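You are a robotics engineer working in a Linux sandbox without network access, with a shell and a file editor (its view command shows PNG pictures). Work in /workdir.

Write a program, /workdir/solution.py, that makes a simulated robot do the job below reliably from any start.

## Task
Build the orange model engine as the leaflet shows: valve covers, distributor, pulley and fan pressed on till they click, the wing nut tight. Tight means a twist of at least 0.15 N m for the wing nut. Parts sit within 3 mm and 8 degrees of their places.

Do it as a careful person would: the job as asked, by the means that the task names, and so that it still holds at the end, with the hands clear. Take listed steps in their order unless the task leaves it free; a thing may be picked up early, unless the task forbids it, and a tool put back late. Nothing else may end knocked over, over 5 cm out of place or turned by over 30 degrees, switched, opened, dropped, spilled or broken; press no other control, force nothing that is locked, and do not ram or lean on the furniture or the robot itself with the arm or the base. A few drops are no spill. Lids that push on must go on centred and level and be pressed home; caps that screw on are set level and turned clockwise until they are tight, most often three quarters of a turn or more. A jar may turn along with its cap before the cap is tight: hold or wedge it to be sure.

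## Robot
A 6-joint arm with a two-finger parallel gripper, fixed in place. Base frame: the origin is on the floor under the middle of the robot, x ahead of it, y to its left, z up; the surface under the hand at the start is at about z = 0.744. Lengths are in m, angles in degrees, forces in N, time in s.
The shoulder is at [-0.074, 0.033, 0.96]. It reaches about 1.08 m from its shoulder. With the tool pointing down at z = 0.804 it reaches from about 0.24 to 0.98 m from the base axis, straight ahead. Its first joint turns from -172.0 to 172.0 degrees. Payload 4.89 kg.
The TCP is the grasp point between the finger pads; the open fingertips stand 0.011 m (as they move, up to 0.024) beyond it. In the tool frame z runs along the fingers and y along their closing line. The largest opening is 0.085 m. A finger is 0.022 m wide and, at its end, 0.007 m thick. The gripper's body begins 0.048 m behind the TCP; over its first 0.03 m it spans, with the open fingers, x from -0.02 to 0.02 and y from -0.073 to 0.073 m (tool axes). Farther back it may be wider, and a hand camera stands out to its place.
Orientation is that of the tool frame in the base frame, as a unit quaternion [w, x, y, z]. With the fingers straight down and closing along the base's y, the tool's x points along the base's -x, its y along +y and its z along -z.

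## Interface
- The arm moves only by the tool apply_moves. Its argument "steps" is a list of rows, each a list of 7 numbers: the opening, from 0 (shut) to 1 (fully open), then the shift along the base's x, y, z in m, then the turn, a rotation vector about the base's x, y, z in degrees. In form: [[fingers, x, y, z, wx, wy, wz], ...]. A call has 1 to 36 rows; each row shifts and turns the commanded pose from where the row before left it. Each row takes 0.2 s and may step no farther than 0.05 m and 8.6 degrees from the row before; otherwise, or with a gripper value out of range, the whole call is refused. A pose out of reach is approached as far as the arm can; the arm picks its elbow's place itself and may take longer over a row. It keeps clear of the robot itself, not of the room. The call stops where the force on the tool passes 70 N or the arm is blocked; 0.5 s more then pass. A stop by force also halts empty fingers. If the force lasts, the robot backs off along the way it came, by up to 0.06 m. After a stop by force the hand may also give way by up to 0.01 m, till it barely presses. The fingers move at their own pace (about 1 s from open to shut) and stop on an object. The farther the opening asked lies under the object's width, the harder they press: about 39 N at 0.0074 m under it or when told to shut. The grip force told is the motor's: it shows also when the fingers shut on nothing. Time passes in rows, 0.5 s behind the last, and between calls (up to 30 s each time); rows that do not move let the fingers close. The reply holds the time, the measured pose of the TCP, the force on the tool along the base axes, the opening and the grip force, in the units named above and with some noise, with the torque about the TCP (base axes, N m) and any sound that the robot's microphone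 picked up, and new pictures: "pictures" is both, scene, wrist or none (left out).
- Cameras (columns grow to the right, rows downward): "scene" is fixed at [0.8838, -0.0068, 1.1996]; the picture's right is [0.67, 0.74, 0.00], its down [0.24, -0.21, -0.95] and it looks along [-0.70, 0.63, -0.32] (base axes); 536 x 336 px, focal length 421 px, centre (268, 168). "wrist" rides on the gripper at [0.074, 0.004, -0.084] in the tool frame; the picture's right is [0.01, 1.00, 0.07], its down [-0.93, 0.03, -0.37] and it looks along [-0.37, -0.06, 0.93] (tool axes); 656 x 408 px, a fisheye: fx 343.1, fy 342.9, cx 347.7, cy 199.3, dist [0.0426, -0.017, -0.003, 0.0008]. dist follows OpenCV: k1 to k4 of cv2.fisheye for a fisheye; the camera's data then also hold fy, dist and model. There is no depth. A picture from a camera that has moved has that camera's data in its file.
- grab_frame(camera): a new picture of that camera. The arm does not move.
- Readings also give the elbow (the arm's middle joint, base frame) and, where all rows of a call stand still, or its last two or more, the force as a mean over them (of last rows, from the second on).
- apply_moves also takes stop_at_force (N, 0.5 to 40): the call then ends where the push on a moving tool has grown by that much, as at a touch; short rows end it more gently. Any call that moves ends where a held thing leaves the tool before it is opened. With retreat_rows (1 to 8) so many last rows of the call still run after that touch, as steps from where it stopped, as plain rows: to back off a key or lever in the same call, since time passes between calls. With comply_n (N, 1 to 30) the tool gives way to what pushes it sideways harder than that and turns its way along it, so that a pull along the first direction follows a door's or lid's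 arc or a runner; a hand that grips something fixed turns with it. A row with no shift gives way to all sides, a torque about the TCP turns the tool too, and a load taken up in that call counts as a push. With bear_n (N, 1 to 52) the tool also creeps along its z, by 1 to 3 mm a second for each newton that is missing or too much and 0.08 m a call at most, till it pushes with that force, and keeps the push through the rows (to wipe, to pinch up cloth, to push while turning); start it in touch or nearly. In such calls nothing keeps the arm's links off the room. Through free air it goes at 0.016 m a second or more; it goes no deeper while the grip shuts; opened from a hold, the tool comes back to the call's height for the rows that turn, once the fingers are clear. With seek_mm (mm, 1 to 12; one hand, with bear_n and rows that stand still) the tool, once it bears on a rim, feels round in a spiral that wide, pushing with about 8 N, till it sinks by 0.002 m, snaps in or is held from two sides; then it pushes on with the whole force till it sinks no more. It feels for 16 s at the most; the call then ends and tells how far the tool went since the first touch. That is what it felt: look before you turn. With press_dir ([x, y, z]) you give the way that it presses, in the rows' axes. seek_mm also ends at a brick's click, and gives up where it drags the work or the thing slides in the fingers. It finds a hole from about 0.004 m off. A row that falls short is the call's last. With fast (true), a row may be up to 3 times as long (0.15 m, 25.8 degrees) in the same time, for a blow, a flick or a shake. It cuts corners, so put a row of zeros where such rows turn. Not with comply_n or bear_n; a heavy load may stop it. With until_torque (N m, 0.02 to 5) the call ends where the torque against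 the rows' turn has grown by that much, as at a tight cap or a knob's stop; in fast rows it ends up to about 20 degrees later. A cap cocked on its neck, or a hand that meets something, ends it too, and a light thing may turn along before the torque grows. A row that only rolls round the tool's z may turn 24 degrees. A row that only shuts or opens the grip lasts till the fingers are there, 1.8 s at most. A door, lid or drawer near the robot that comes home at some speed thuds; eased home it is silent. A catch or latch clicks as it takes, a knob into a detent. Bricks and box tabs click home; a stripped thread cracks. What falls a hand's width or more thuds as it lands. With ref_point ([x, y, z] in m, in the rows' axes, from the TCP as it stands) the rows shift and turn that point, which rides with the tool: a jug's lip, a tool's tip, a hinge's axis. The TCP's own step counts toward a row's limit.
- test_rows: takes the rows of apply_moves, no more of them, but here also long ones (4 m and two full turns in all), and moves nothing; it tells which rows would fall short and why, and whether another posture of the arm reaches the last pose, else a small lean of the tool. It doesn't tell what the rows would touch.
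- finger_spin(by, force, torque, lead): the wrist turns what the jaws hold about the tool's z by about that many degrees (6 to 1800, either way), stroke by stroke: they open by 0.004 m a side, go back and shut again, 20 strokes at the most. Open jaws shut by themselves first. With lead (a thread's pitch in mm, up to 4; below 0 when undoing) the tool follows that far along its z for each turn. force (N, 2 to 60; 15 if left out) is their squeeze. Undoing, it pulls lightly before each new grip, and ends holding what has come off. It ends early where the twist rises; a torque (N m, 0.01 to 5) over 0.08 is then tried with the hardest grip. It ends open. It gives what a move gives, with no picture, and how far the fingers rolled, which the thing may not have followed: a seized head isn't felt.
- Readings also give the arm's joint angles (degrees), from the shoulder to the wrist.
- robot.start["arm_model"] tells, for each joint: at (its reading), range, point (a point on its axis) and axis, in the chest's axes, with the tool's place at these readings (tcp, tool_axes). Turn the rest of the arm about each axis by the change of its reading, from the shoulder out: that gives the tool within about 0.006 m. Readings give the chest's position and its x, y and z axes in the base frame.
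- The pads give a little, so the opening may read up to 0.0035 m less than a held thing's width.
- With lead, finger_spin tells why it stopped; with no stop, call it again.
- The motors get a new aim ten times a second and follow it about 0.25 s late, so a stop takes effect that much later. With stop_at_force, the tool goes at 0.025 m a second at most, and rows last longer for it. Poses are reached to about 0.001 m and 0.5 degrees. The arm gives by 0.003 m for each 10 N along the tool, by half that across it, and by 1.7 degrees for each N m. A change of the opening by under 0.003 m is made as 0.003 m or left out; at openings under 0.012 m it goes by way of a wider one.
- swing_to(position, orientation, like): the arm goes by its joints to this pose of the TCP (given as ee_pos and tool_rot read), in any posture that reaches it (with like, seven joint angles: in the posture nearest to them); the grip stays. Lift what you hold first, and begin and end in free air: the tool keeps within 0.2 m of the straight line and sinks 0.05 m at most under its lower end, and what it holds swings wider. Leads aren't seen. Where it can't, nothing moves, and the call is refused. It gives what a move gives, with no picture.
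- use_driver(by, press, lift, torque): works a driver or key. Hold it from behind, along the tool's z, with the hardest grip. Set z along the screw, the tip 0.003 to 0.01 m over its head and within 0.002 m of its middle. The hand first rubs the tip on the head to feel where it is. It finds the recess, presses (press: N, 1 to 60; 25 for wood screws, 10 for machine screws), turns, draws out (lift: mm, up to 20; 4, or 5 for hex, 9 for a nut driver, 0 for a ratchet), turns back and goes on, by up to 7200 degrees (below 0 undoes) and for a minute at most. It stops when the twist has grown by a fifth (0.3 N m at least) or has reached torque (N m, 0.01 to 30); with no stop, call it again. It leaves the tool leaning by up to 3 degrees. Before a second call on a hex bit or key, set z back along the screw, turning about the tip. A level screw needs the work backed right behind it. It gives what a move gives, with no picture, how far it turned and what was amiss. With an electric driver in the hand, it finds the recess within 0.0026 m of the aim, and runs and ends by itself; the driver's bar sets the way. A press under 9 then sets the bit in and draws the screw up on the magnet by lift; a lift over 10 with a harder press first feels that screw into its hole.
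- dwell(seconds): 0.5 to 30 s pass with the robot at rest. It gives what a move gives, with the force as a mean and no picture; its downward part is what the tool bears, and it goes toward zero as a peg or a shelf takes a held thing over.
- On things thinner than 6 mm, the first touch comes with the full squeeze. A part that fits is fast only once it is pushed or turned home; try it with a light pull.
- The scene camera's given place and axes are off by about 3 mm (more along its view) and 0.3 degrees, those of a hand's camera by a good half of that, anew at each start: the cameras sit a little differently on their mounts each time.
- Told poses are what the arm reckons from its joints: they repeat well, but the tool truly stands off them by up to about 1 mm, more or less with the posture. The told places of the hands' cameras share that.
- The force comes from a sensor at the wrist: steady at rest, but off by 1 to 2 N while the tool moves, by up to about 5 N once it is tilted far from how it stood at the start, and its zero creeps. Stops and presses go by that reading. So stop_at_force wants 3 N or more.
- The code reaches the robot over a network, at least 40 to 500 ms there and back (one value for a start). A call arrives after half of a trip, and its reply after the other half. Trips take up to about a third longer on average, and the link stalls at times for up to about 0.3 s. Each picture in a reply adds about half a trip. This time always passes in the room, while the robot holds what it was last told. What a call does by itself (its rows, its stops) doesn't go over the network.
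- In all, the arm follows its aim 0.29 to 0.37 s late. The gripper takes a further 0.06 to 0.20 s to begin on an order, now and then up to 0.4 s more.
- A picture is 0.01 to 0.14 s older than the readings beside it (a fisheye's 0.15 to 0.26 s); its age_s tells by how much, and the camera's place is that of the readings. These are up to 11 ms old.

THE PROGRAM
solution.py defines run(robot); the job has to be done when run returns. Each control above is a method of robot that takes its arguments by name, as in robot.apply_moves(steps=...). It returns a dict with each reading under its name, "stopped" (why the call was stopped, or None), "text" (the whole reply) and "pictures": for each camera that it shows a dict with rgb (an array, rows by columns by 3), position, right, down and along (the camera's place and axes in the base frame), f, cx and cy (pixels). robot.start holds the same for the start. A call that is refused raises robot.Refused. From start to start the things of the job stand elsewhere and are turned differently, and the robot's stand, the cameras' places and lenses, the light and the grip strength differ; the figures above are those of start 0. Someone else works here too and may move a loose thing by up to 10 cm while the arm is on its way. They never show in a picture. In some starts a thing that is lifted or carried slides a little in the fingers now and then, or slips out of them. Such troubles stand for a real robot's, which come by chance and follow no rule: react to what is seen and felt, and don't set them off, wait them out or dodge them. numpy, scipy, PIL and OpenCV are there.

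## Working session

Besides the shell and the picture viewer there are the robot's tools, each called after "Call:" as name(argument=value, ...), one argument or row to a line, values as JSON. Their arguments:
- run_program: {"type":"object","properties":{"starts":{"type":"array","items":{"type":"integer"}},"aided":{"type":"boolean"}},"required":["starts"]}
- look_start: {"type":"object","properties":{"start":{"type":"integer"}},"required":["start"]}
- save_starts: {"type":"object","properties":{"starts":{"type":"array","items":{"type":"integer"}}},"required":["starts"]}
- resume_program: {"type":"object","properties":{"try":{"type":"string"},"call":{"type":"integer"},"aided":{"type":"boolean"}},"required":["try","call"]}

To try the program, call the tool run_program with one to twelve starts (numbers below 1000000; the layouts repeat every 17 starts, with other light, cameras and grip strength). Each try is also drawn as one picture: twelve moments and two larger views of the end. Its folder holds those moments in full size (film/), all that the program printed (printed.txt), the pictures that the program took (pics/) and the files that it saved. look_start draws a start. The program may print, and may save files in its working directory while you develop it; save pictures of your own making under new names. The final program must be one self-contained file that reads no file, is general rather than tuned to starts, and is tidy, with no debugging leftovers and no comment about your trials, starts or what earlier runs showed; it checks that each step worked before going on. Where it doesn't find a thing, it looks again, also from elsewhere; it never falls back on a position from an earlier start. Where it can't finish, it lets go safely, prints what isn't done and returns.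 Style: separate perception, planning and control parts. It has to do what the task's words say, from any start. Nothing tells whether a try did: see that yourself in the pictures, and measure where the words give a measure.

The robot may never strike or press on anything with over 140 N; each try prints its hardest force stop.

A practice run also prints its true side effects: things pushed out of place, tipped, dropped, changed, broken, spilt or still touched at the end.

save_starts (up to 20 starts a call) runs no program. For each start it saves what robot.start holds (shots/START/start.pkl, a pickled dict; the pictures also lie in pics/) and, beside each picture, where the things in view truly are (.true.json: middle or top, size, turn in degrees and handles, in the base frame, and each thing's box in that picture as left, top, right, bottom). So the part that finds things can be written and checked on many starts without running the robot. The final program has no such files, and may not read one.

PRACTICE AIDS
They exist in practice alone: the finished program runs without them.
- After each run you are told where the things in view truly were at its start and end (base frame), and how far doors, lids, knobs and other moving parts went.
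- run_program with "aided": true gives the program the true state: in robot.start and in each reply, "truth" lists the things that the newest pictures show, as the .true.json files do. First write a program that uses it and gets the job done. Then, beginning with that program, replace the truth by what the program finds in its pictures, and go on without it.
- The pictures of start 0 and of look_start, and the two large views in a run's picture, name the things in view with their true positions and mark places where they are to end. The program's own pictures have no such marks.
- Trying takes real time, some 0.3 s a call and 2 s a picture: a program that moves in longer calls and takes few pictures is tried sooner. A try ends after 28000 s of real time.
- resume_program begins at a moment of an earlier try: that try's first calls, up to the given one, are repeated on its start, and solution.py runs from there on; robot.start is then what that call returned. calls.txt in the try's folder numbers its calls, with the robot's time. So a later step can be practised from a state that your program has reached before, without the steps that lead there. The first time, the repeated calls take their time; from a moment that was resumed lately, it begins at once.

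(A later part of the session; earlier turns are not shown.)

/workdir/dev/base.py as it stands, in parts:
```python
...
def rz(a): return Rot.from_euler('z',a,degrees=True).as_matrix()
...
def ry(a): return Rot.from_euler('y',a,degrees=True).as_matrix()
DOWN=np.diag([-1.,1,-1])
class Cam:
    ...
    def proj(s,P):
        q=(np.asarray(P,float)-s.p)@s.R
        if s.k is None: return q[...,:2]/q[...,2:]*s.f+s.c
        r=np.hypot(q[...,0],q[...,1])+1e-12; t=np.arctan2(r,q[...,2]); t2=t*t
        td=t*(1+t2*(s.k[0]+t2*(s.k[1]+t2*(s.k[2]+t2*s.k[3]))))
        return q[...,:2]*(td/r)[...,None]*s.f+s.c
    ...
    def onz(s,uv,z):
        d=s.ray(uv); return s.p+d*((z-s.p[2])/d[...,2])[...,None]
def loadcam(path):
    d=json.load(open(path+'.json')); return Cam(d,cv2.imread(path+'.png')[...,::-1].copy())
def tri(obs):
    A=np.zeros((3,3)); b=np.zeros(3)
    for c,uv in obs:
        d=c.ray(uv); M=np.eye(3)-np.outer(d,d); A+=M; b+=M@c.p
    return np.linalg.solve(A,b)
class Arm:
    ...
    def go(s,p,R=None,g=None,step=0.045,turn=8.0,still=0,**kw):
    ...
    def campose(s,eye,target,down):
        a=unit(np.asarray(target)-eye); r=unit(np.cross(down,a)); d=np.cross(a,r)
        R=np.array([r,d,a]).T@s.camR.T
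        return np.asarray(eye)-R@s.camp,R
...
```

Call:
run_program(
  starts=[0],
  aided=true,
)

```text
start 0: the program ran to its end; ended at 43 s after 29 calls; force stops 0; side effects: none; picture: runs/003_start0/film.png
truly, at the start (base frame, m): intake manifold middle [0.119, 0.578, 0.757], turned -53.0 degrees; carburetor middle [0.145, 0.66, 0.757], turned 25.0 degrees; round air cleaner middle [0.043, 0.653, 0.754], turned -61.0 degrees; distributor middle [0.411, 0.679, 0.755], turned -38.0 degrees; finned valve cover middle [0.243, 0.494, 0.754], turned -143.0 degrees; finned valve cover middle [0.378, 0.447, 0.754], turned 87.0 degrees; crank pulley middle [0.449, 0.624, 0.753], turned 51.0 degrees; cooling fan middle [0.438, 0.522, 0.759], turned 157.0 degrees; wing nut middle [0.485, 0.473, 0.753], turned -148.0 degrees; boxed car middle [-0.059, 0.711, 0.758], turned 104.0 degrees
truly, at the end (base frame, m): intake manifold middle [0.119, 0.578, 0.757], turned -53.0 degrees; carburetor middle [0.145, 0.66, 0.757], turned 25.0 degrees; round air cleaner middle [0.043, 0.653, 0.754], turned -61.0 degrees; distributor middle [0.411, 0.679, 0.755], turned -38.0 degrees; finned valve cover middle [0.243, 0.494, 0.754], turned -143.0 degrees; finned valve cover middle [0.378, 0.447, 0.754], turned 87.0 degrees; crank pulley middle [0.449, 0.624, 0.753], turned 51.0 degrees; cooling fan middle [0.438, 0.522, 0.759], turned 157.0 degrees; wing nut middle [0.485, 0.473, 0.753], turned -148.0 degrees; model engine leaflet middle [0.373, 0.839, 0.877], turned -5.0 degrees
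, -17.5]
elbow: [0.1281, 0.1471, 1.3531]
joints allow a turn about the tool's z of: [190.0, -150.0]
chest position: [0.0, 0.0002, 0.96]
chest axes: [[1.0, 0.0001, 0.0], [-0.0001, 1.0, -0.0001], [0.0, 0.0001, 1.0]]
tcp [0.0994 0.1107 0.2921]
t: 17.5
ee_pos: [0.4081, 0.7186, 1.0364]
tool_rot: [0.227, -0.64, 0.688, 0.256]
wrist_force: [-0.1, -0.2, 0.1]
wrist_torque: [0.08, -0.09, -0.07]
opening: 0.0851
grasp_force: 0.0
joint angles: [46.4, 29.1, 0.0, 85.1, 144.9, 63.0, -31.9]
elbow: [0.197, 0.1541, 1.3311]
joints allow a turn about the tool's z of: [200.0, -140.0]
chest position: [0.0001, 0.0002, 0.96]
chest axes: [[1.0, -0.0001, 0.0], [0.0001, 1.0, -0.0001], [0.0, 0.0001, 1.0]]
tcp [0.1226 0.106  0.1878]
t: 20.7
ee_pos: [0.4303, 0.7126, 0.9325]
tool_rot: [-0.126, 0.68, -0.672, -0.263]
wrist_force: [-0.9, -0.1, 0.5]
wrist_torque: [0.03, -0.16, -0.1]
opening: 0.0851
grasp_force: 0.2
joint angles: [43.8, 38.4, 0.0, 80.0, 133.9, 59.4, -42.5]
elbow: [0.2459, 0.188, 1.2929]
joints allow a turn about the tool's z of: [210.0, -130.0]
chest position: [0.0, 0.0001, 0.96]
chest axes: [[1.0, 0.0, 0.0], [0.0, 1.0, 0.0], [0.0, 0.0, 1.0]]
tcp [-0.0006 -0.099   0.2213]
t: 26.3
ee_pos: [0.2903, 0.519, 0.966]
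tool_rot: [0.126, -0.666, 0.718, 0.16]
wrist_force: [-0.2, -0.6, 0.8]
wrist_torque: [0.08, -0.07, -0.03]
opening: 0.0851
grasp_force: 0.0
joint angles: [44.6, 6.3, 0.0, 118.1, 140.0, 72.2, -38.6]
elbow: [0.0881, 0.038, 1.382]
joints allow a turn about the tool's z of: [210.0, -130.0]
chest position: [0.0, 0.0001, 0.96]
chest axes: [[1.0, 0.0, 0.0], [0.0, 1.0, 0.0], [0.0, 0.0, 1.0]]
tcp [-0.0554  0.0006  0.2299]
t: 33.0
ee_pos: [0.2443, 0.6236, 0.974]
tool_rot: [0.147, 0.04, 0.988, 0.028]
wrist_force: [0.7, 0.2, 0.5]
wrist_torque: [0.03, 0.07, 0.02]
opening: 0.0851
grasp_force: 0.0
joint angles: [67.1, 21.4, 0.0, 93.7, 124.2, 104.7, 70.6]
elbow: [0.1139, 0.1461, 1.356]
joints allow a turn about the tool's z of: [100.0, -240.0]
chest position: [0.0, 0.0002, 0.96]
chest axes: [[1.0, 0.0, 0.0], [0.0, 1.0, 0.0], [0.0, 0.0, 1.0]]
tcp [ 0.0554 -0.0006  0.2299]
t: 41.4
ee_pos: [0.3551, 0.6124, 0.9748]
tool_rot: [0.03, 0.988, -0.043, -0.147]
wrist_force: [-0.6, -0.2, 0.4]
wrist_torque: [0.02, -0.07, -0.01]
opening: 0.0851
grasp_force: 0.1
joint angles: [48.9, 32.9, 0.0, 70.0, 89.6, 79.1, -127.4]
elbow: [0.206, 0.179, 1.317]
joints allow a turn about the tool's z of: [300.0, -40.0]
chest position: [0.0, 0.0001, 0.96]
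chest axes: [[1.0, 0.0, 0.0], [0.0, 1.0, 0.0], [0.0, 0.0, 1.0]]
```

```bash
cd /workdir; ls runs/003_start0 runs/003_start0/pics; cat runs/003_start0/calls.txt | head; cat > dev/mont.py <<'EOF'
import sys,cv2,numpy as np
# usage: mont.py out cols scale files...
out,cols,sc=sys.argv[1],int(sys.argv[2]),float(sys.argv[3])
ims=[]
for f in sys.argv[4:]:
    crop=None
    if ':' in f: f,c=f.split(':'); crop=list(map(int,c.split(',')))
    im=cv2.imread(f)
    if crop: im=im[crop[1]:crop[3],crop[0]:crop[2]]
    im=cv2.resize(im,None,fx=sc,fy=sc,interpolation=cv2.INTER_CUBIC if sc>1 else cv2.INTER_AREA)
    cv2.putText(im,'/'.join(f.split('/')[-3::2])[:-4],(3,12),0,0.4,(0,255,255),1); ims.append(im)
h=max(i.shape[0] for i in ims); w=max(i.shape[1] for i in ims)
ims=[cv2.copyMakeBorder(i,0,h-i.shape[0],0,w-i.shape[1],0) for i in ims]
while len(ims)%cols: ims.append(ims[0]*0)
cv2.imwrite(out,np.vstack([np.hstack(ims[i:i+cols]) for i in range(0,len(ims),cols)]))
EOF
P=(runs/003_start0/pics/*wrist.png); echo ${P[@]}; python3 dev/mont.py tmp/a.png 2 1.3 ${P[1]} ${P[2]} ${P[6]} ${P[7]};  python3 dev/mont.py tmp/b.png 1 2.2 ${P[3]}:0,0,656,340 ${P[4]}:0,0,656,340
```

```text
runs/003_start0:
calls.txt
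film
film.png
pics
printed.txt
solution.py

runs/003_start0/pics:
000_scene.json
000_scene.png
000_wrist.json
000_wrist.png
005_wrist.json
005_wrist.png
008_wrist.json
008_wrist.png
013_wrist.json
013_wrist.png
017_wrist.json
017_wrist.png
020_wrist.json
020_wrist.png
025_wrist.json
025_wrist.png
030_wrist.json
030_wrist.png
035_wrist.json
035_wrist.png
1 3.0 s apply_moves
2 4.6 s apply_moves
3 5.9 s dwell
4 6.1 s grab_frame
5 8.0 s apply_moves
6 9.3 s dwell
7 9.6 s grab_frame
8 11.4 s apply_moves
9 13.8 s apply_moves
10 15.1 s dwell
runs/003_start0/pics/000_wrist.png runs/003_start0/pics/005_wrist.png runs/003_start0/pics/008_wrist.png runs/003_start0/pics/013_wrist.png runs/003_start0/pics/017_wrist.png runs/003_start0/pics/020_wrist.png runs/003_start0/pics/025_wrist.png runs/003_start0/pics/030_wrist.png runs/003_start0/pics/035_wrist.png
```

View /workdir/tmp/a.png

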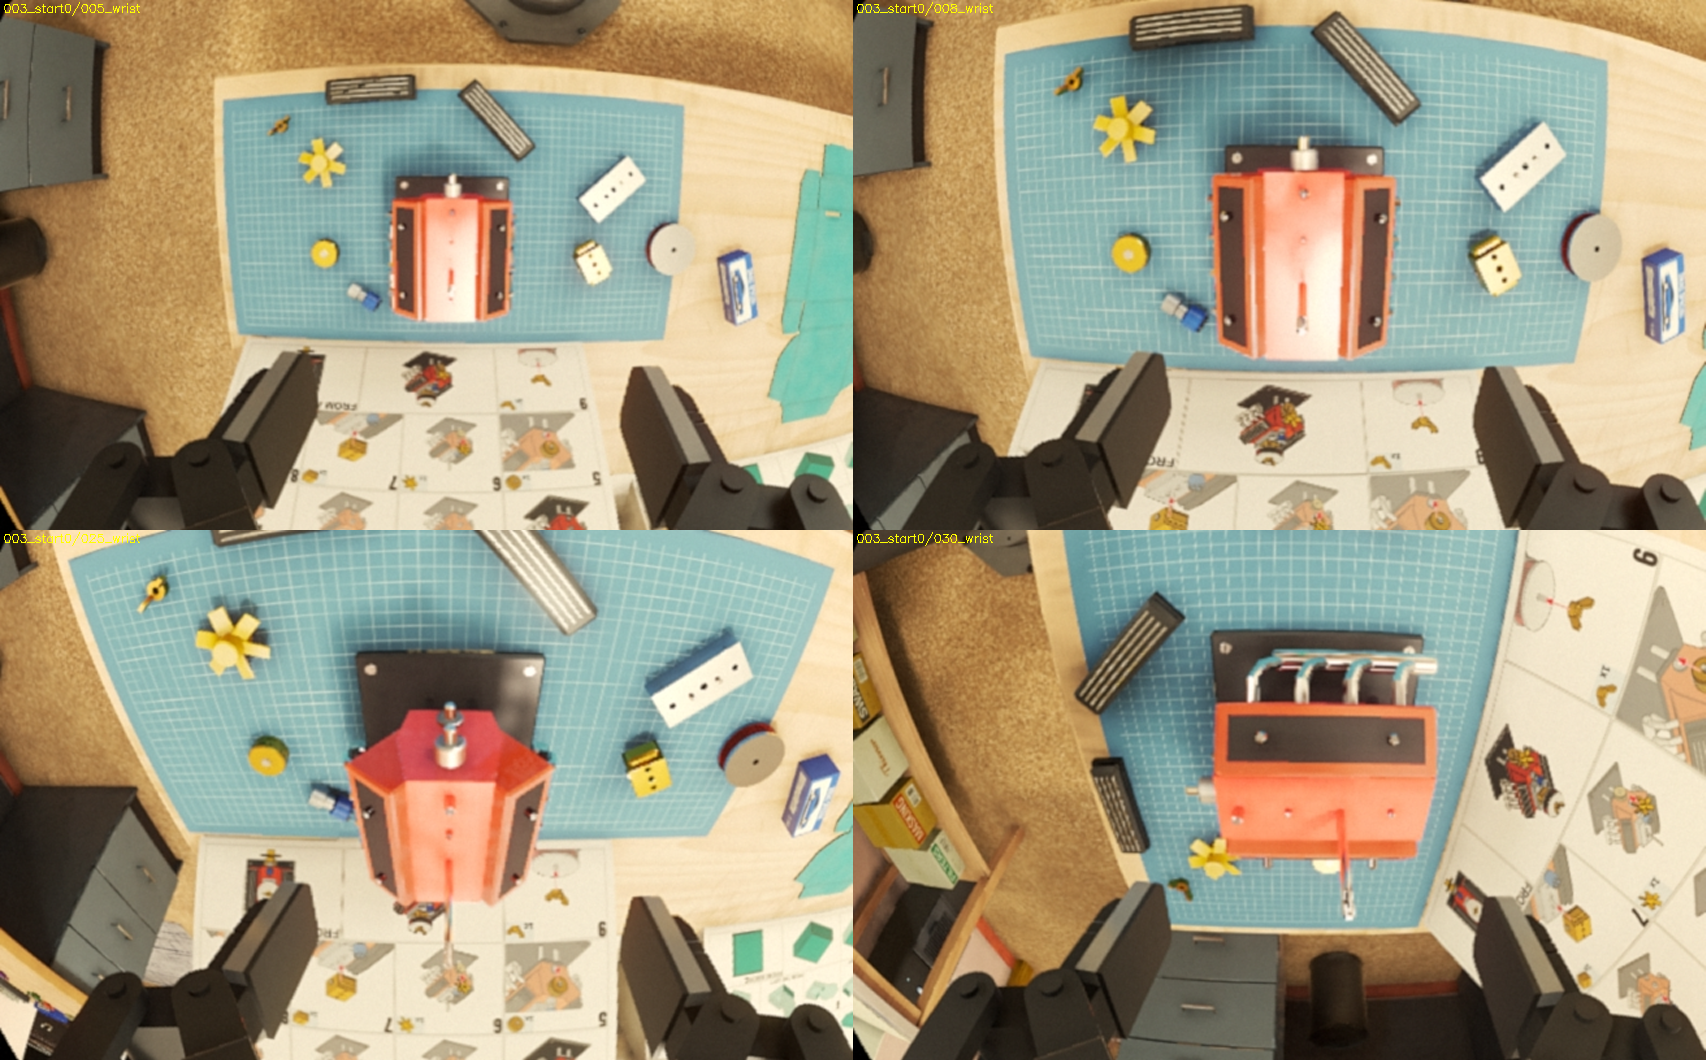

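View /workdir/tmp/b.png

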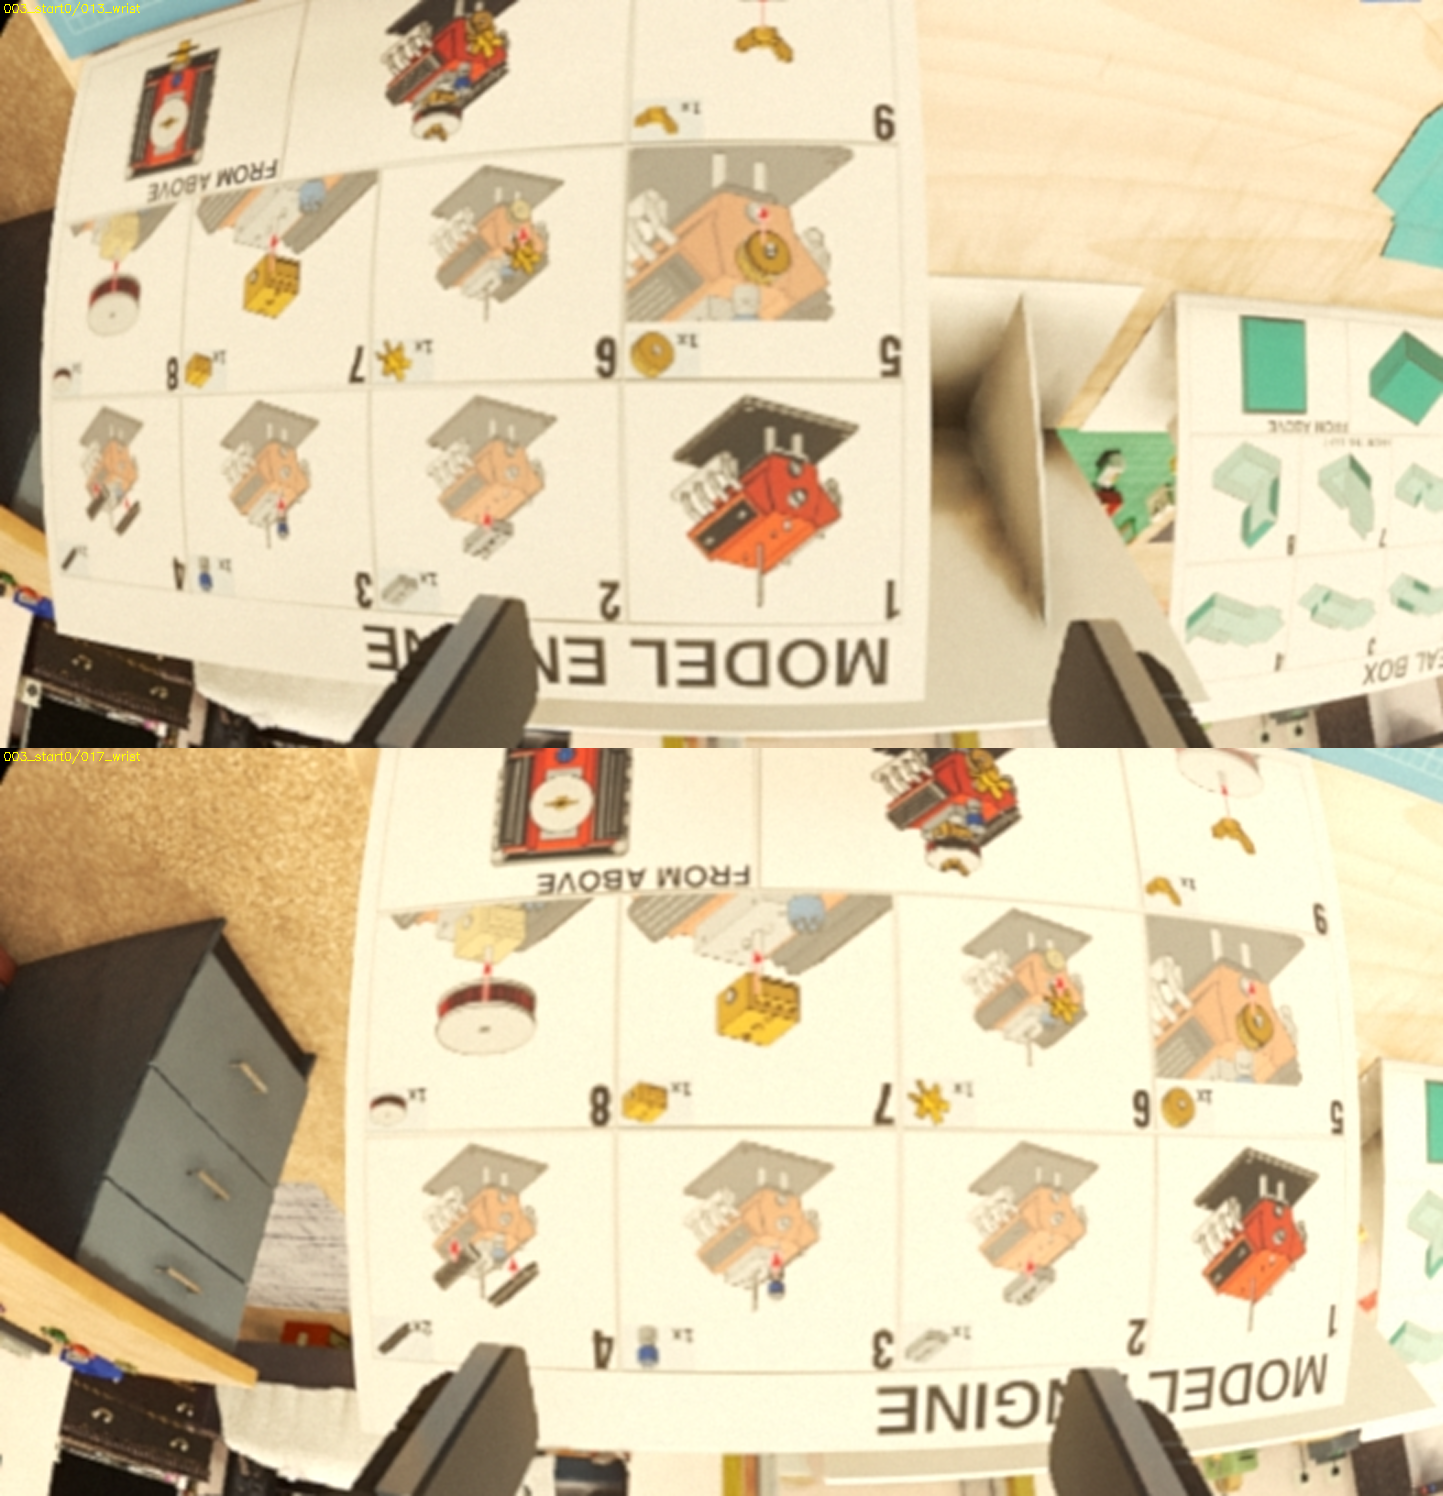

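```bash
cd /workdir; python3 -c "
import sys; sys.path.insert(0,'dev')
from base import *
w=loadcam('shots/12/pics/000_wrist')
f=lambda x,y:((x-1182)/.6,(y-490)/.6)
print(w.onz(f(1457,555),0.875), w.onz(f(1416,548),0.865))
for t in json.load(open('shots/12/pics/000_scene.true.json'))['things']: print(t['name'],t['centre'],t['yaw'])
"
cat > dev/e1.py <<'EOF'
def run(robot):
    a=Arm(robot)
    T={}
    for t in robot.start['truth']:
        if 'size' in t: T.setdefault(t['name'],t)
    print(robot.start['truth'])
    E=np.array([0.305,0.605,0.75]); Y=rz(-10)
    W=lambda *v: E+Y@np.array(v,float)
    log=[]
    def shot(eye,tgt,down,tag='engine'):
        p,R=a.campose(W(*eye),W(*tgt),Y@np.array(down,float))
        o=a.go(p,R,still=3,pictures='wrist'); o['tag']=tag; log.append(o)
        print(tag,'tcp',Y.T@(p-E),o['joint angles'])
    a.go(W(0,-0.15,0.38),rz(80)@DOWN)
    shot((0,-0.06,0.36),(0,0.0,0.12),(0,1,0))
    shot((0,-0.2,0.27),(0,-0.03,0.10),(0,1,0))
    shot((0,-0.22,0.17),(0,-0.06,0.08),(0,1,0))
    a.go(W(0,-0.13,0.30),rz(80)@DOWN)
    shot((-0.13,-0.13,0.26),(0,0,0.10),(1,1,0))
    shot((-0.13,0,0.29),(0,0,0.12),(1,0,0))
    shot((-0.19,0,0.22),(0,0,0.10),(1,0,0))
    a.go(W(-0.05,-0.05,0.30),rz(80)@DOWN)
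    shot((0.13,-0.13,0.26),(0,0,0.10),(-1,1,0))
    shot((0.13,0,0.29),(0,0,0.12),(-1,0,0))
    shot((0.19,0,0.22),(0,0,0.10),(-1,0,0))
    a.go(W(0.05,-0.05,0.30),rz(80)@DOWN)
    pickle.dump(log,open('log.pkl','wb'))
EOF
cat dev/base.py dev/e1.py > solution.py
```

```text
[0.3019 0.5827 0.875 ] [0.2997 0.5197 0.865 ]
intake manifold [0.517, 0.516, 0.762] 110.0
carburetor [0.401, 0.453, 0.763] -10.0
round air cleaner [0.443, 0.626, 0.76] -175.0
distributor [0.463, 0.435, 0.761] 121.0
finned valve cover [0.14, 0.507, 0.759] 71.0
finned valve cover [0.172, 0.625, 0.759] 141.0
crank pulley [0.09, 0.653, 0.758] 12.0
cooling fan [0.247, 0.448, 0.765] -102.0
wing nut [0.482, 0.563, 0.759] -69.0
model engine leaflet [0.338, 0.821, 0.882] -10.0
```

```bash
cd /workdir; sed -i 's/E=np.array(\[0.305,0.605,0.75\]); Y=rz(-10)/E=np.array([0.302,0.585,0.75]); Y=rz(-6)/; s/    print(robot.start\[.truth.\])//' dev/e1.py; cat dev/base.py dev/e1.py > solution.py
```

```text
(no output)
```

Call:
run_program(
  starts=[12],
  aided=true,
)

```text
start 12: the program ran to its end; ended at 36 s after 13 calls; force stops 0; side effects: none; picture: runs/004_start12/film.png
truly, at the start (base frame, m): intake manifold middle [0.517, 0.516, 0.762], turned 110.0 degrees; carburetor middle [0.401, 0.453, 0.763], turned -10.0 degrees; round air cleaner middle [0.443, 0.626, 0.76], turned -175.0 degrees; distributor middle [0.463, 0.435, 0.761], turned 121.0 degrees; finned valve cover middle [0.14, 0.507, 0.759], turned 71.0 degrees; finned valve cover middle [0.172, 0.625, 0.759], turned 141.0 degrees; crank pulley middle [0.09, 0.653, 0.758], turned 12.0 degrees; cooling fan middle [0.247, 0.448, 0.765], turned -102.0 degrees; wing nut middle [0.482, 0.563, 0.759], turned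 -69.0 degrees; model engine leaflet middle [0.338, 0.821, 0.882], turned -10.0 degrees
truly, at the end (base frame, m): intake manifold middle [0.517, 0.516, 0.762], turned 110.0 degrees; carburetor middle [0.401, 0.453, 0.763], turned -10.0 degrees; round air cleaner middle [0.443, 0.626, 0.76], turned -175.0 degrees; distributor middle [0.463, 0.435, 0.761], turned 121.0 degrees; finned valve cover middle [0.14, 0.507, 0.759], turned 71.0 degrees; finned valve cover middle [0.172, 0.625, 0.759], turned 141.0 degrees; crank pulley middle [0.09, 0.653, 0.758], turned 12.0 degrees; cooling fan middle [0.247, 0.448, 0.765], turned -102.0 degrees; wing nut middle [0.482, 0.563, 0.759], turned -69.0 degrees; model engine leaflet middle [0.338, 0.821, 0.882], turned -10.0 degrees
truly, parts that move: flat teal box right side turns from 90 (shut) to 0 (open) degrees: 0 at the start, 0 to 0 on the way, 0 at the end; flat teal box right front ear turns from 90 (shut) to 0 (open) degrees: -0 at the start, -0 to -0 on the way, -0 at the end; flat teal box right back ear turns from 90 (shut) to 0 (open) degrees: 0 at the start, 0 to 0 on the way, 0 at the end
engine tcp [ 0.0028 -0.0074  0.2649] [55.4, 25.7, 0.0, 74.7, 87.5, 91.6, -25.6]
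engine tcp [ 0.0028 -0.106   0.2155] [42.1, 2.8, 0.0, 119.5, 133.1, 74.2, -39.0]
engine tcp [ 0.0028 -0.1148  0.1428] [35.7, 9.6, 0.0, 135.8, 166.3, 62.1, -41.9]
engine tcp [-0.0591 -0.063   0.2121] [59.0, 6.1, 0.0, 121.2, 150.3, 93.0, 20.9]
engine tcp [-0.044  -0.0028  0.2235] [62.3, 16.9, 0.0, 99.1, 124.6, 98.3, 69.5]
engine tcp [-0.0863 -0.0028  0.1875] [74.1, 21.6, 0.0, 104.7, 137.5, 119.9, 78.1]
engine tcp [ 0.063  -0.0591  0.2121] [38.0, 17.0, 0.0, 99.2, 110.7, 67.5, -90.7]
engine tcp [0.044  0.0028 0.2235] [49.7, 27.5, 0.0, 78.8, 96.2, 83.8, -123.1]
engine tcp [0.0863 0.0028 0.1875] [41.7, 37.9, 0.0, 68.4, 80.6, 70.5, -135.5]
```

```bash
cd /workdir; ls runs/004_start12; P=(runs/004_start12/pics/*wrist.png); echo ${P[@]}; C=170,50,460,340; python3 dev/mont.py tmp/a.png 3 2 ${P[1]}:$C ${P[2]}:$C ${P[3]}:$C ${P[4]}:$C ${P[5]}:$C ${P[6]}:$C ${P[7]}:$C ${P[8]}:$C ${P[9]}:$C; python3 -c "
import pickle
L=pickle.load(open('runs/004_start12/log.pkl','rb'))
print(L[0].keys()); print(L[0]['truth'][:2]); print([t['name'] for t in L[0]['truth']])"
```

```text
calls.txt
film
film.png
log.pkl
pics
printed.txt
solution.py
runs/004_start12/pics/000_wrist.png runs/004_start12/pics/002_wrist.png runs/004_start12/pics/004_wrist.png runs/004_start12/pics/005_wrist.png runs/004_start12/pics/008_wrist.png runs/004_start12/pics/009_wrist.png runs/004_start12/pics/011_wrist.png runs/004_start12/pics/014_wrist.png runs/004_start12/pics/015_wrist.png runs/004_start12/pics/017_wrist.png
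dict_keys(['stopped', 'text', 't', 'ee_pos', 'tool_rot', 'wrist_force', 'mean force', 'wrist_torque', 'opening', 'grasp_force', 'joint angles', 'elbow', "joints allow a turn about the tool's z of", 'chest position', 'chest axes', 'truth', 'pictures', 'tag'])
[{'name': 'intake manifold', 'centre': [0.517, 0.516, 0.762], 'size': [0.037, 0.078, 0.023], 'yaw': 110.0, 'tilt': 0, 'foot_top_z': [0.751, 0.773]}, {'name': 'carburetor', 'centre': [0.401, 0.453, 0.763], 'size': [0.032, 0.05, 0.024], 'yaw': -10.0, 'tilt': 0, 'foot_top_z': [0.751, 0.775]}]
['intake manifold', 'carburetor', 'round air cleaner', 'distributor', 'finned valve cover', 'finned valve cover', 'crank pulley', 'cooling fan', 'wing nut', 'model engine leaflet']
```

View /workdir/tmp/a.png

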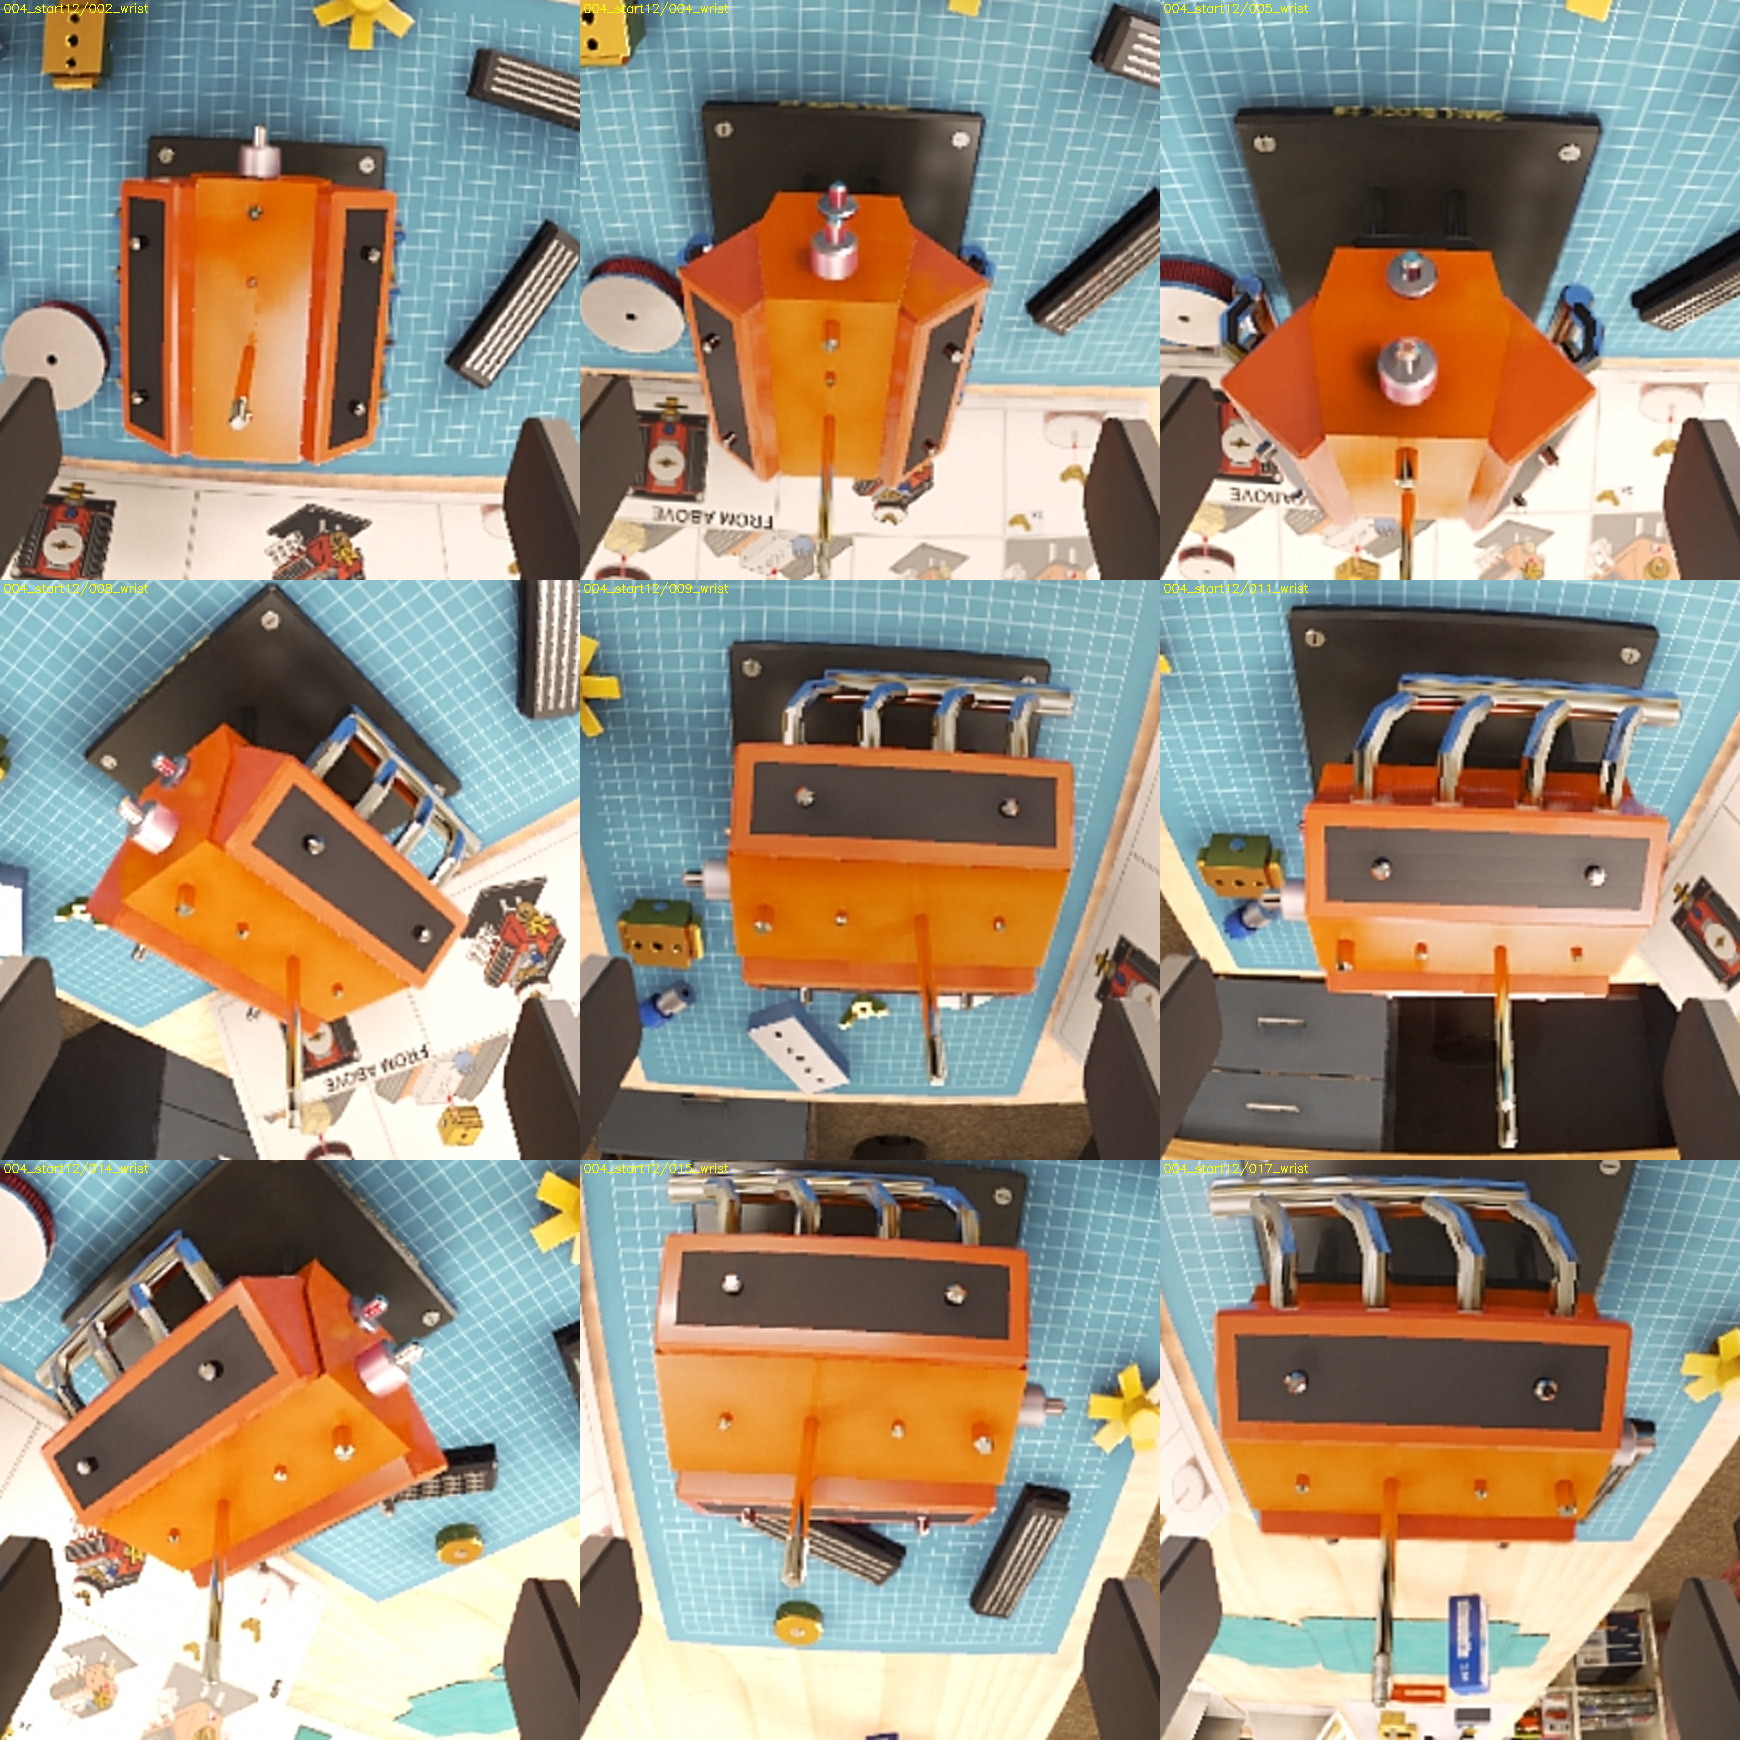

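```bash
cd /workdir; cat > tmp/t1.py <<'EOF'
import sys; sys.path.insert(0,'dev')
from base import *
L=pickle.load(open('runs/004_start12/log.pkl','rb'))
C=[Cam(o['pictures']['wrist']) for o in L]
def T(*pts):
    obs=[]
    for x,y in pts:
        i=int(x//580)+3*int(y//580); obs.append((C[i],(170+(x%580+.5)/2-.5,50+(y%580+.5)/2-.5)))
    P=tri(obs); return P,max(np.linalg.norm(c.proj(P)-uv) for c,uv in obs)
F=dict(
gLfo=T((751,762),(1324,826),(299,783),(388,209)),gLbo=T((1058,772),(1652,835),(453,921)),gLbi=T((1057,848),(1641,908),(415,972)),gLfi=T((750,838),(1327,901),(248,846),(347,207)),
gRfo=T((1010,1265),(1610,1346),(239,1306)),gRbo=T((682,1251),(1235,1334),(54,1453)),gRbi=T((676,1325),(1236,1421),(87,1509)),gRfi=T((1008,1340),(1604,1429),(278,1372)),
pegLf=T((805,796),(1381,868),(314,845),(373,254)),pegLb=T((1010,808),(1595,876),(423,934),(358,408)),
studtop=T((239,420),(295,1125),(936,1081),(1509,1144),(793,1580),(1380,1702)),
studfoot=T((293,960),(921,918),(1500,950),(811,1420),(1391,1480)),
disttop=T((255,212),(831,343),(185,906),(763,926),(1345,964),(344,1448),(984,1444)),
pinf=T((252,283),(242,931),(841,918),(280,1474),(898,1431)),pinb=T((337,992),(999,925),(174,1536),(724,1422)),
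fantip=T((261,127),(1408,350),(124,806),(686,879),(420,1351),(1064,1406)),
cranktip=T((838,187),(1412,262),(158,761),(383,1303)),
topfL=T((897,303),(1488,438),(184,856)),topfR=T((773,299),(1326,434),(122,905)),
botfL=T((902,197),(1490,252),(224,724)),botfR=T((778,192),(1337,247),(314,1259)),
plateFL=T((982,118),(1600,124),(271,589),(732,649),(1291,611)),plateFR=T((703,106),(1236,116),(87,755),(455,1311)),plateBL=T((1050,664),(1656,633)),
)
g=np.array([F[k][0] for k in F if k[0]=='g']); c=g.mean(0); c[2]=0.751
d=(g[1]+g[2]+g[5]+g[6]-g[0]-g[3]-g[4]-g[7]); yaw=np.degrees(np.arctan2(d[1],d[0]))-90; print(c,yaw)
for k,(P,e) in F.items(): print(k,(rz(yaw).T@(P-c)*1000/1.08).round(1),round(e,1))
EOF
python3 tmp/t1.py
cat > dev/e1.py <<'EOF'
def run(robot):
    a=Arm(robot)
    T={}
    for t in robot.start['truth']:
        if 'size' in t: T.setdefault(t['name'],t)
    E=np.array([0.302,0.585,0.75]); Y=rz(-6)
    log=[]
    a.go(E+[0,-0.15,0.33],rz(80)@DOWN)
    for n in ['intake manifold','wing nut','round air cleaner','distributor','carburetor','cooling fan','finned valve cover','crank pulley']:
        c=np.array(T[n]['centre'])
        a.go([c[0],c[1],1.0],rz(84)@DOWN)
        for yaw,tilt,h in [(84,0,0.04),(84,-20,0.05),(84+35,25,0.035),(84-35,25,0.035)]:
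            if n=='round air cleaner' and yaw<84: yaw=140
            R=rz(yaw)@ry(-tilt)@DOWN
            p=c-R[:,2]*h-R[:,0]*0.015; p[2]=max(p[2],0.751+0.055)
            o=a.go(p,R,still=3,pictures='wrist'); o['tag']=n; log.append(o)
        a.go([c[0],c[1],1.0],rz(84)@DOWN)
    pickle.dump(log,open('log.pkl','wb'))
EOF
cat dev/base.py dev/e1.py > solution.py
```

```text
[0.3175 0.5932 0.751 ] -9.502289180128074
gLfo [-49.  -47.   94.6] 2.0
gLbo [-48.6  46.1  91. ] 1.7
gLbi [-28.7  47.  104.3] 1.9
gLfi [-31.  -47.  108.2] 1.1
gRfo [ 48.3 -46.2  93.8] 0.8
gRbo [47.4 46.7 92.4] 1.2
gRbi [ 30.   46.7 106.5] 1.7
gRfi [ 31.8 -46.3 107.6] 1.4
pegLf [-42.6 -30.9 103.6] 0.8
pegLb [-42.6  29.4 103.3] 0.4
studtop [ -0.6   7.6 169.6] 1.6
studfoot [  0.    7.7 105.4] 0.8
disttop [  0.1 -43.6 112.5] 1.1
pinf [ -0.3 -18.4 107.6] 1.2
pinb [ -0.3  33.6 107.5] 1.1
fantip [  0.2 -73.7  89.7] 1.6
cranktip [  0.5 -64.7  57.6] 0.7
topfL [-18.5 -59.5 109.2] 6.3
topfR [ 20.5 -54.4 105.5] 2.2
botfL [-23.  -55.2  47.1] 0.7
botfR [ 23.5 -53.9  46.1] 0.4
plateFL [-57.9 -70.1   5. ] 1.3
plateFR [ 23.9 -99.9  71.7] 63.5
plateBL [-59.7  62.8   5.7] 0.4
```

Call:
run_program(
  starts=[12],
  aided=true,
)

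```text
start 12: the program ran to its end; ended at 132 s after 49 calls; force stops 2, the hardest at 109 N; side effects: none; picture: runs/005_start12/film.png
truly, at the start (base frame, m): intake manifold middle [0.517, 0.516, 0.762], turned 110.0 degrees; carburetor middle [0.401, 0.453, 0.763], turned -10.0 degrees; round air cleaner middle [0.443, 0.626, 0.76], turned -175.0 degrees; distributor middle [0.463, 0.435, 0.761], turned 121.0 degrees; finned valve cover middle [0.14, 0.507, 0.759], turned 71.0 degrees; finned valve cover middle [0.172, 0.625, 0.759], turned 141.0 degrees; crank pulley middle [0.09, 0.653, 0.758], turned 12.0 degrees; cooling fan middle [0.247, 0.448, 0.765], turned -102.0 degrees; wing nut middle [0.482, 0.563, 0.759], turned -69.0 degrees; model engine leaflet middle [0.338, 0.821, 0.882], turned -10.0 degrees
truly, at the end (base frame, m): intake manifold middle [0.517, 0.516, 0.762], turned 110.0 degrees; carburetor middle [0.401, 0.453, 0.763], turned -10.0 degrees; round air cleaner middle [0.443, 0.626, 0.76], turned -175.0 degrees; distributor middle [0.463, 0.435, 0.761], turned 121.0 degrees; finned valve cover middle [0.14, 0.507, 0.759], turned 71.0 degrees; finned valve cover middle [0.172, 0.625, 0.759], turned 141.0 degrees; crank pulley middle [0.09, 0.653, 0.758], turned 12.0 degrees; cooling fan middle [0.247, 0.448, 0.765], turned -102.0 degrees; wing nut middle [0.482, 0.563, 0.759], turned -69.0 degrees; boxed car middle [-0.1, 0.608, 0.793], turned 7.0 degrees; model engine leaflet middle [0.338, 0.821, 0.882], turned -10.0 degrees; flat teal box right side middle [-0.167, 0.679, 0.751], turned to 0.0 degrees (shut 90.0, open 0.0); flat teal box right back ear middle [-0.153, 0.768, 0.751], turned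 to 0.0 degrees (shut 90.0, open 0.0); flat teal box right front ear middle [-0.181, 0.588, 0.751], turned to -0.0 degrees (shut 90.0, open 0.0); flat teal box right lid wing middle [-0.149, 0.858, 0.751], turned to 0.0 degrees (shut 90.0, open 0.0); flat teal box middle [-0.264, 0.695, 0.751], turned -9.0 degrees
truly, parts that move: flat teal box right front ear turns from 90 (shut) to 0 (open) degrees: -0 at the start, -0 to -0 on the way, -0 at the end; flat teal box right side turns from 90 (shut) to 0 (open) degrees: 0 at the start, 0 to 0 on the way, 0 at the end; flat teal box right back ear turns from 90 (shut) to 0 (open) degrees: 0 at the start, 0 to 0 on the way, 0 at the end; flat teal box wall top turns from 90 (shut) to 0 (open) degrees: -0 at the start, -0 to -0 on the way, -0 at the end; flat teal box front wall turns from 90 (shut) to 0 (open) degrees: -0 at the start, -0 to -0 on the way, -0 at the end; flat teal box inner wall turns from 90 (shut) to 0 (open) degrees: 0 at the start, 0 to 0 on the way, 0 at the end; flat teal box right lid wing turns from 90 (shut) to 0 (open) degrees: 0 at the start, 0 to 0 on the way, 0 at the end; flat teal box back wall turns from 90 (shut) to 0 (open) degrees: -0 at the start, -0 to -0 on the way, -0 at the end
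STOP stopped in row 6: the force on the tool passed its limit at 98 N (the readings are from after the stop); the commanded pose is now the measured one
STOP stopped in row 4: the force on the tool passed its limit at 109 N (the readings are from after the stop); the commanded pose is now the measured one
```

```bash
cd /workdir; cat > tmp/t2.py <<'EOF'
import sys; sys.path.insert(0,'dev')
from base import *
L=pickle.load(open('runs/005_start12/log.pkl','rb'))
S=json.load(open('shots/12/pics/000_scene.true.json'))['things']; T={}
for t in S: T.setdefault(t['name'],t)
tiles=[]
for o in L:
    if o['stopped']: print(o['tag'],o['t'],rz(9.5)@(o['ee_pos']-np.array([0.3175,0.5932,0.751])),o['tool_rot'])
    c=Cam(o['pictures']['wrist']); uv=c.proj(T[o['tag']]['centre'])
    s=max(T[o['tag']]['size'])/np.linalg.norm(c.p-T[o['tag']]['centre'])*330*1.35
    k=400/s; M=np.array([[k,0,200-k*uv[0]],[0,k,200-k*uv[1]]])
    tiles.append(cv2.warpAffine(c.rgb[...,::-1],M,(400,400),flags=cv2.INTER_CUBIC)[::-1,::-1])
cv2.imwrite('tmp/a.png',np.vstack([np.hstack(tiles[i*4:i*4+4]) for i in range(4)]))
cv2.imwrite('tmp/b.png',np.vstack([np.hstack(tiles[i*4:i*4+4]) for i in range(4,8)]))
EOF
python3 tmp/t2.py; ls runs/005_start12/film
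```

```text
round air cleaner 43.3 [0.1103 0.0903 0.0576] [0.004, 0.737, -0.676, -0.028]
round air cleaner 45.0 [0.1056 0.0965 0.0566] [0.001, 0.772, -0.634, -0.047]
00_0s.png
01_13s.png
02_25s.png
03_32s.png
04_45s.png
05_57s.png
06_71s.png
07_84s.png
08_96s.png
09_104s.png
10_119s.png
11_132s.png
```

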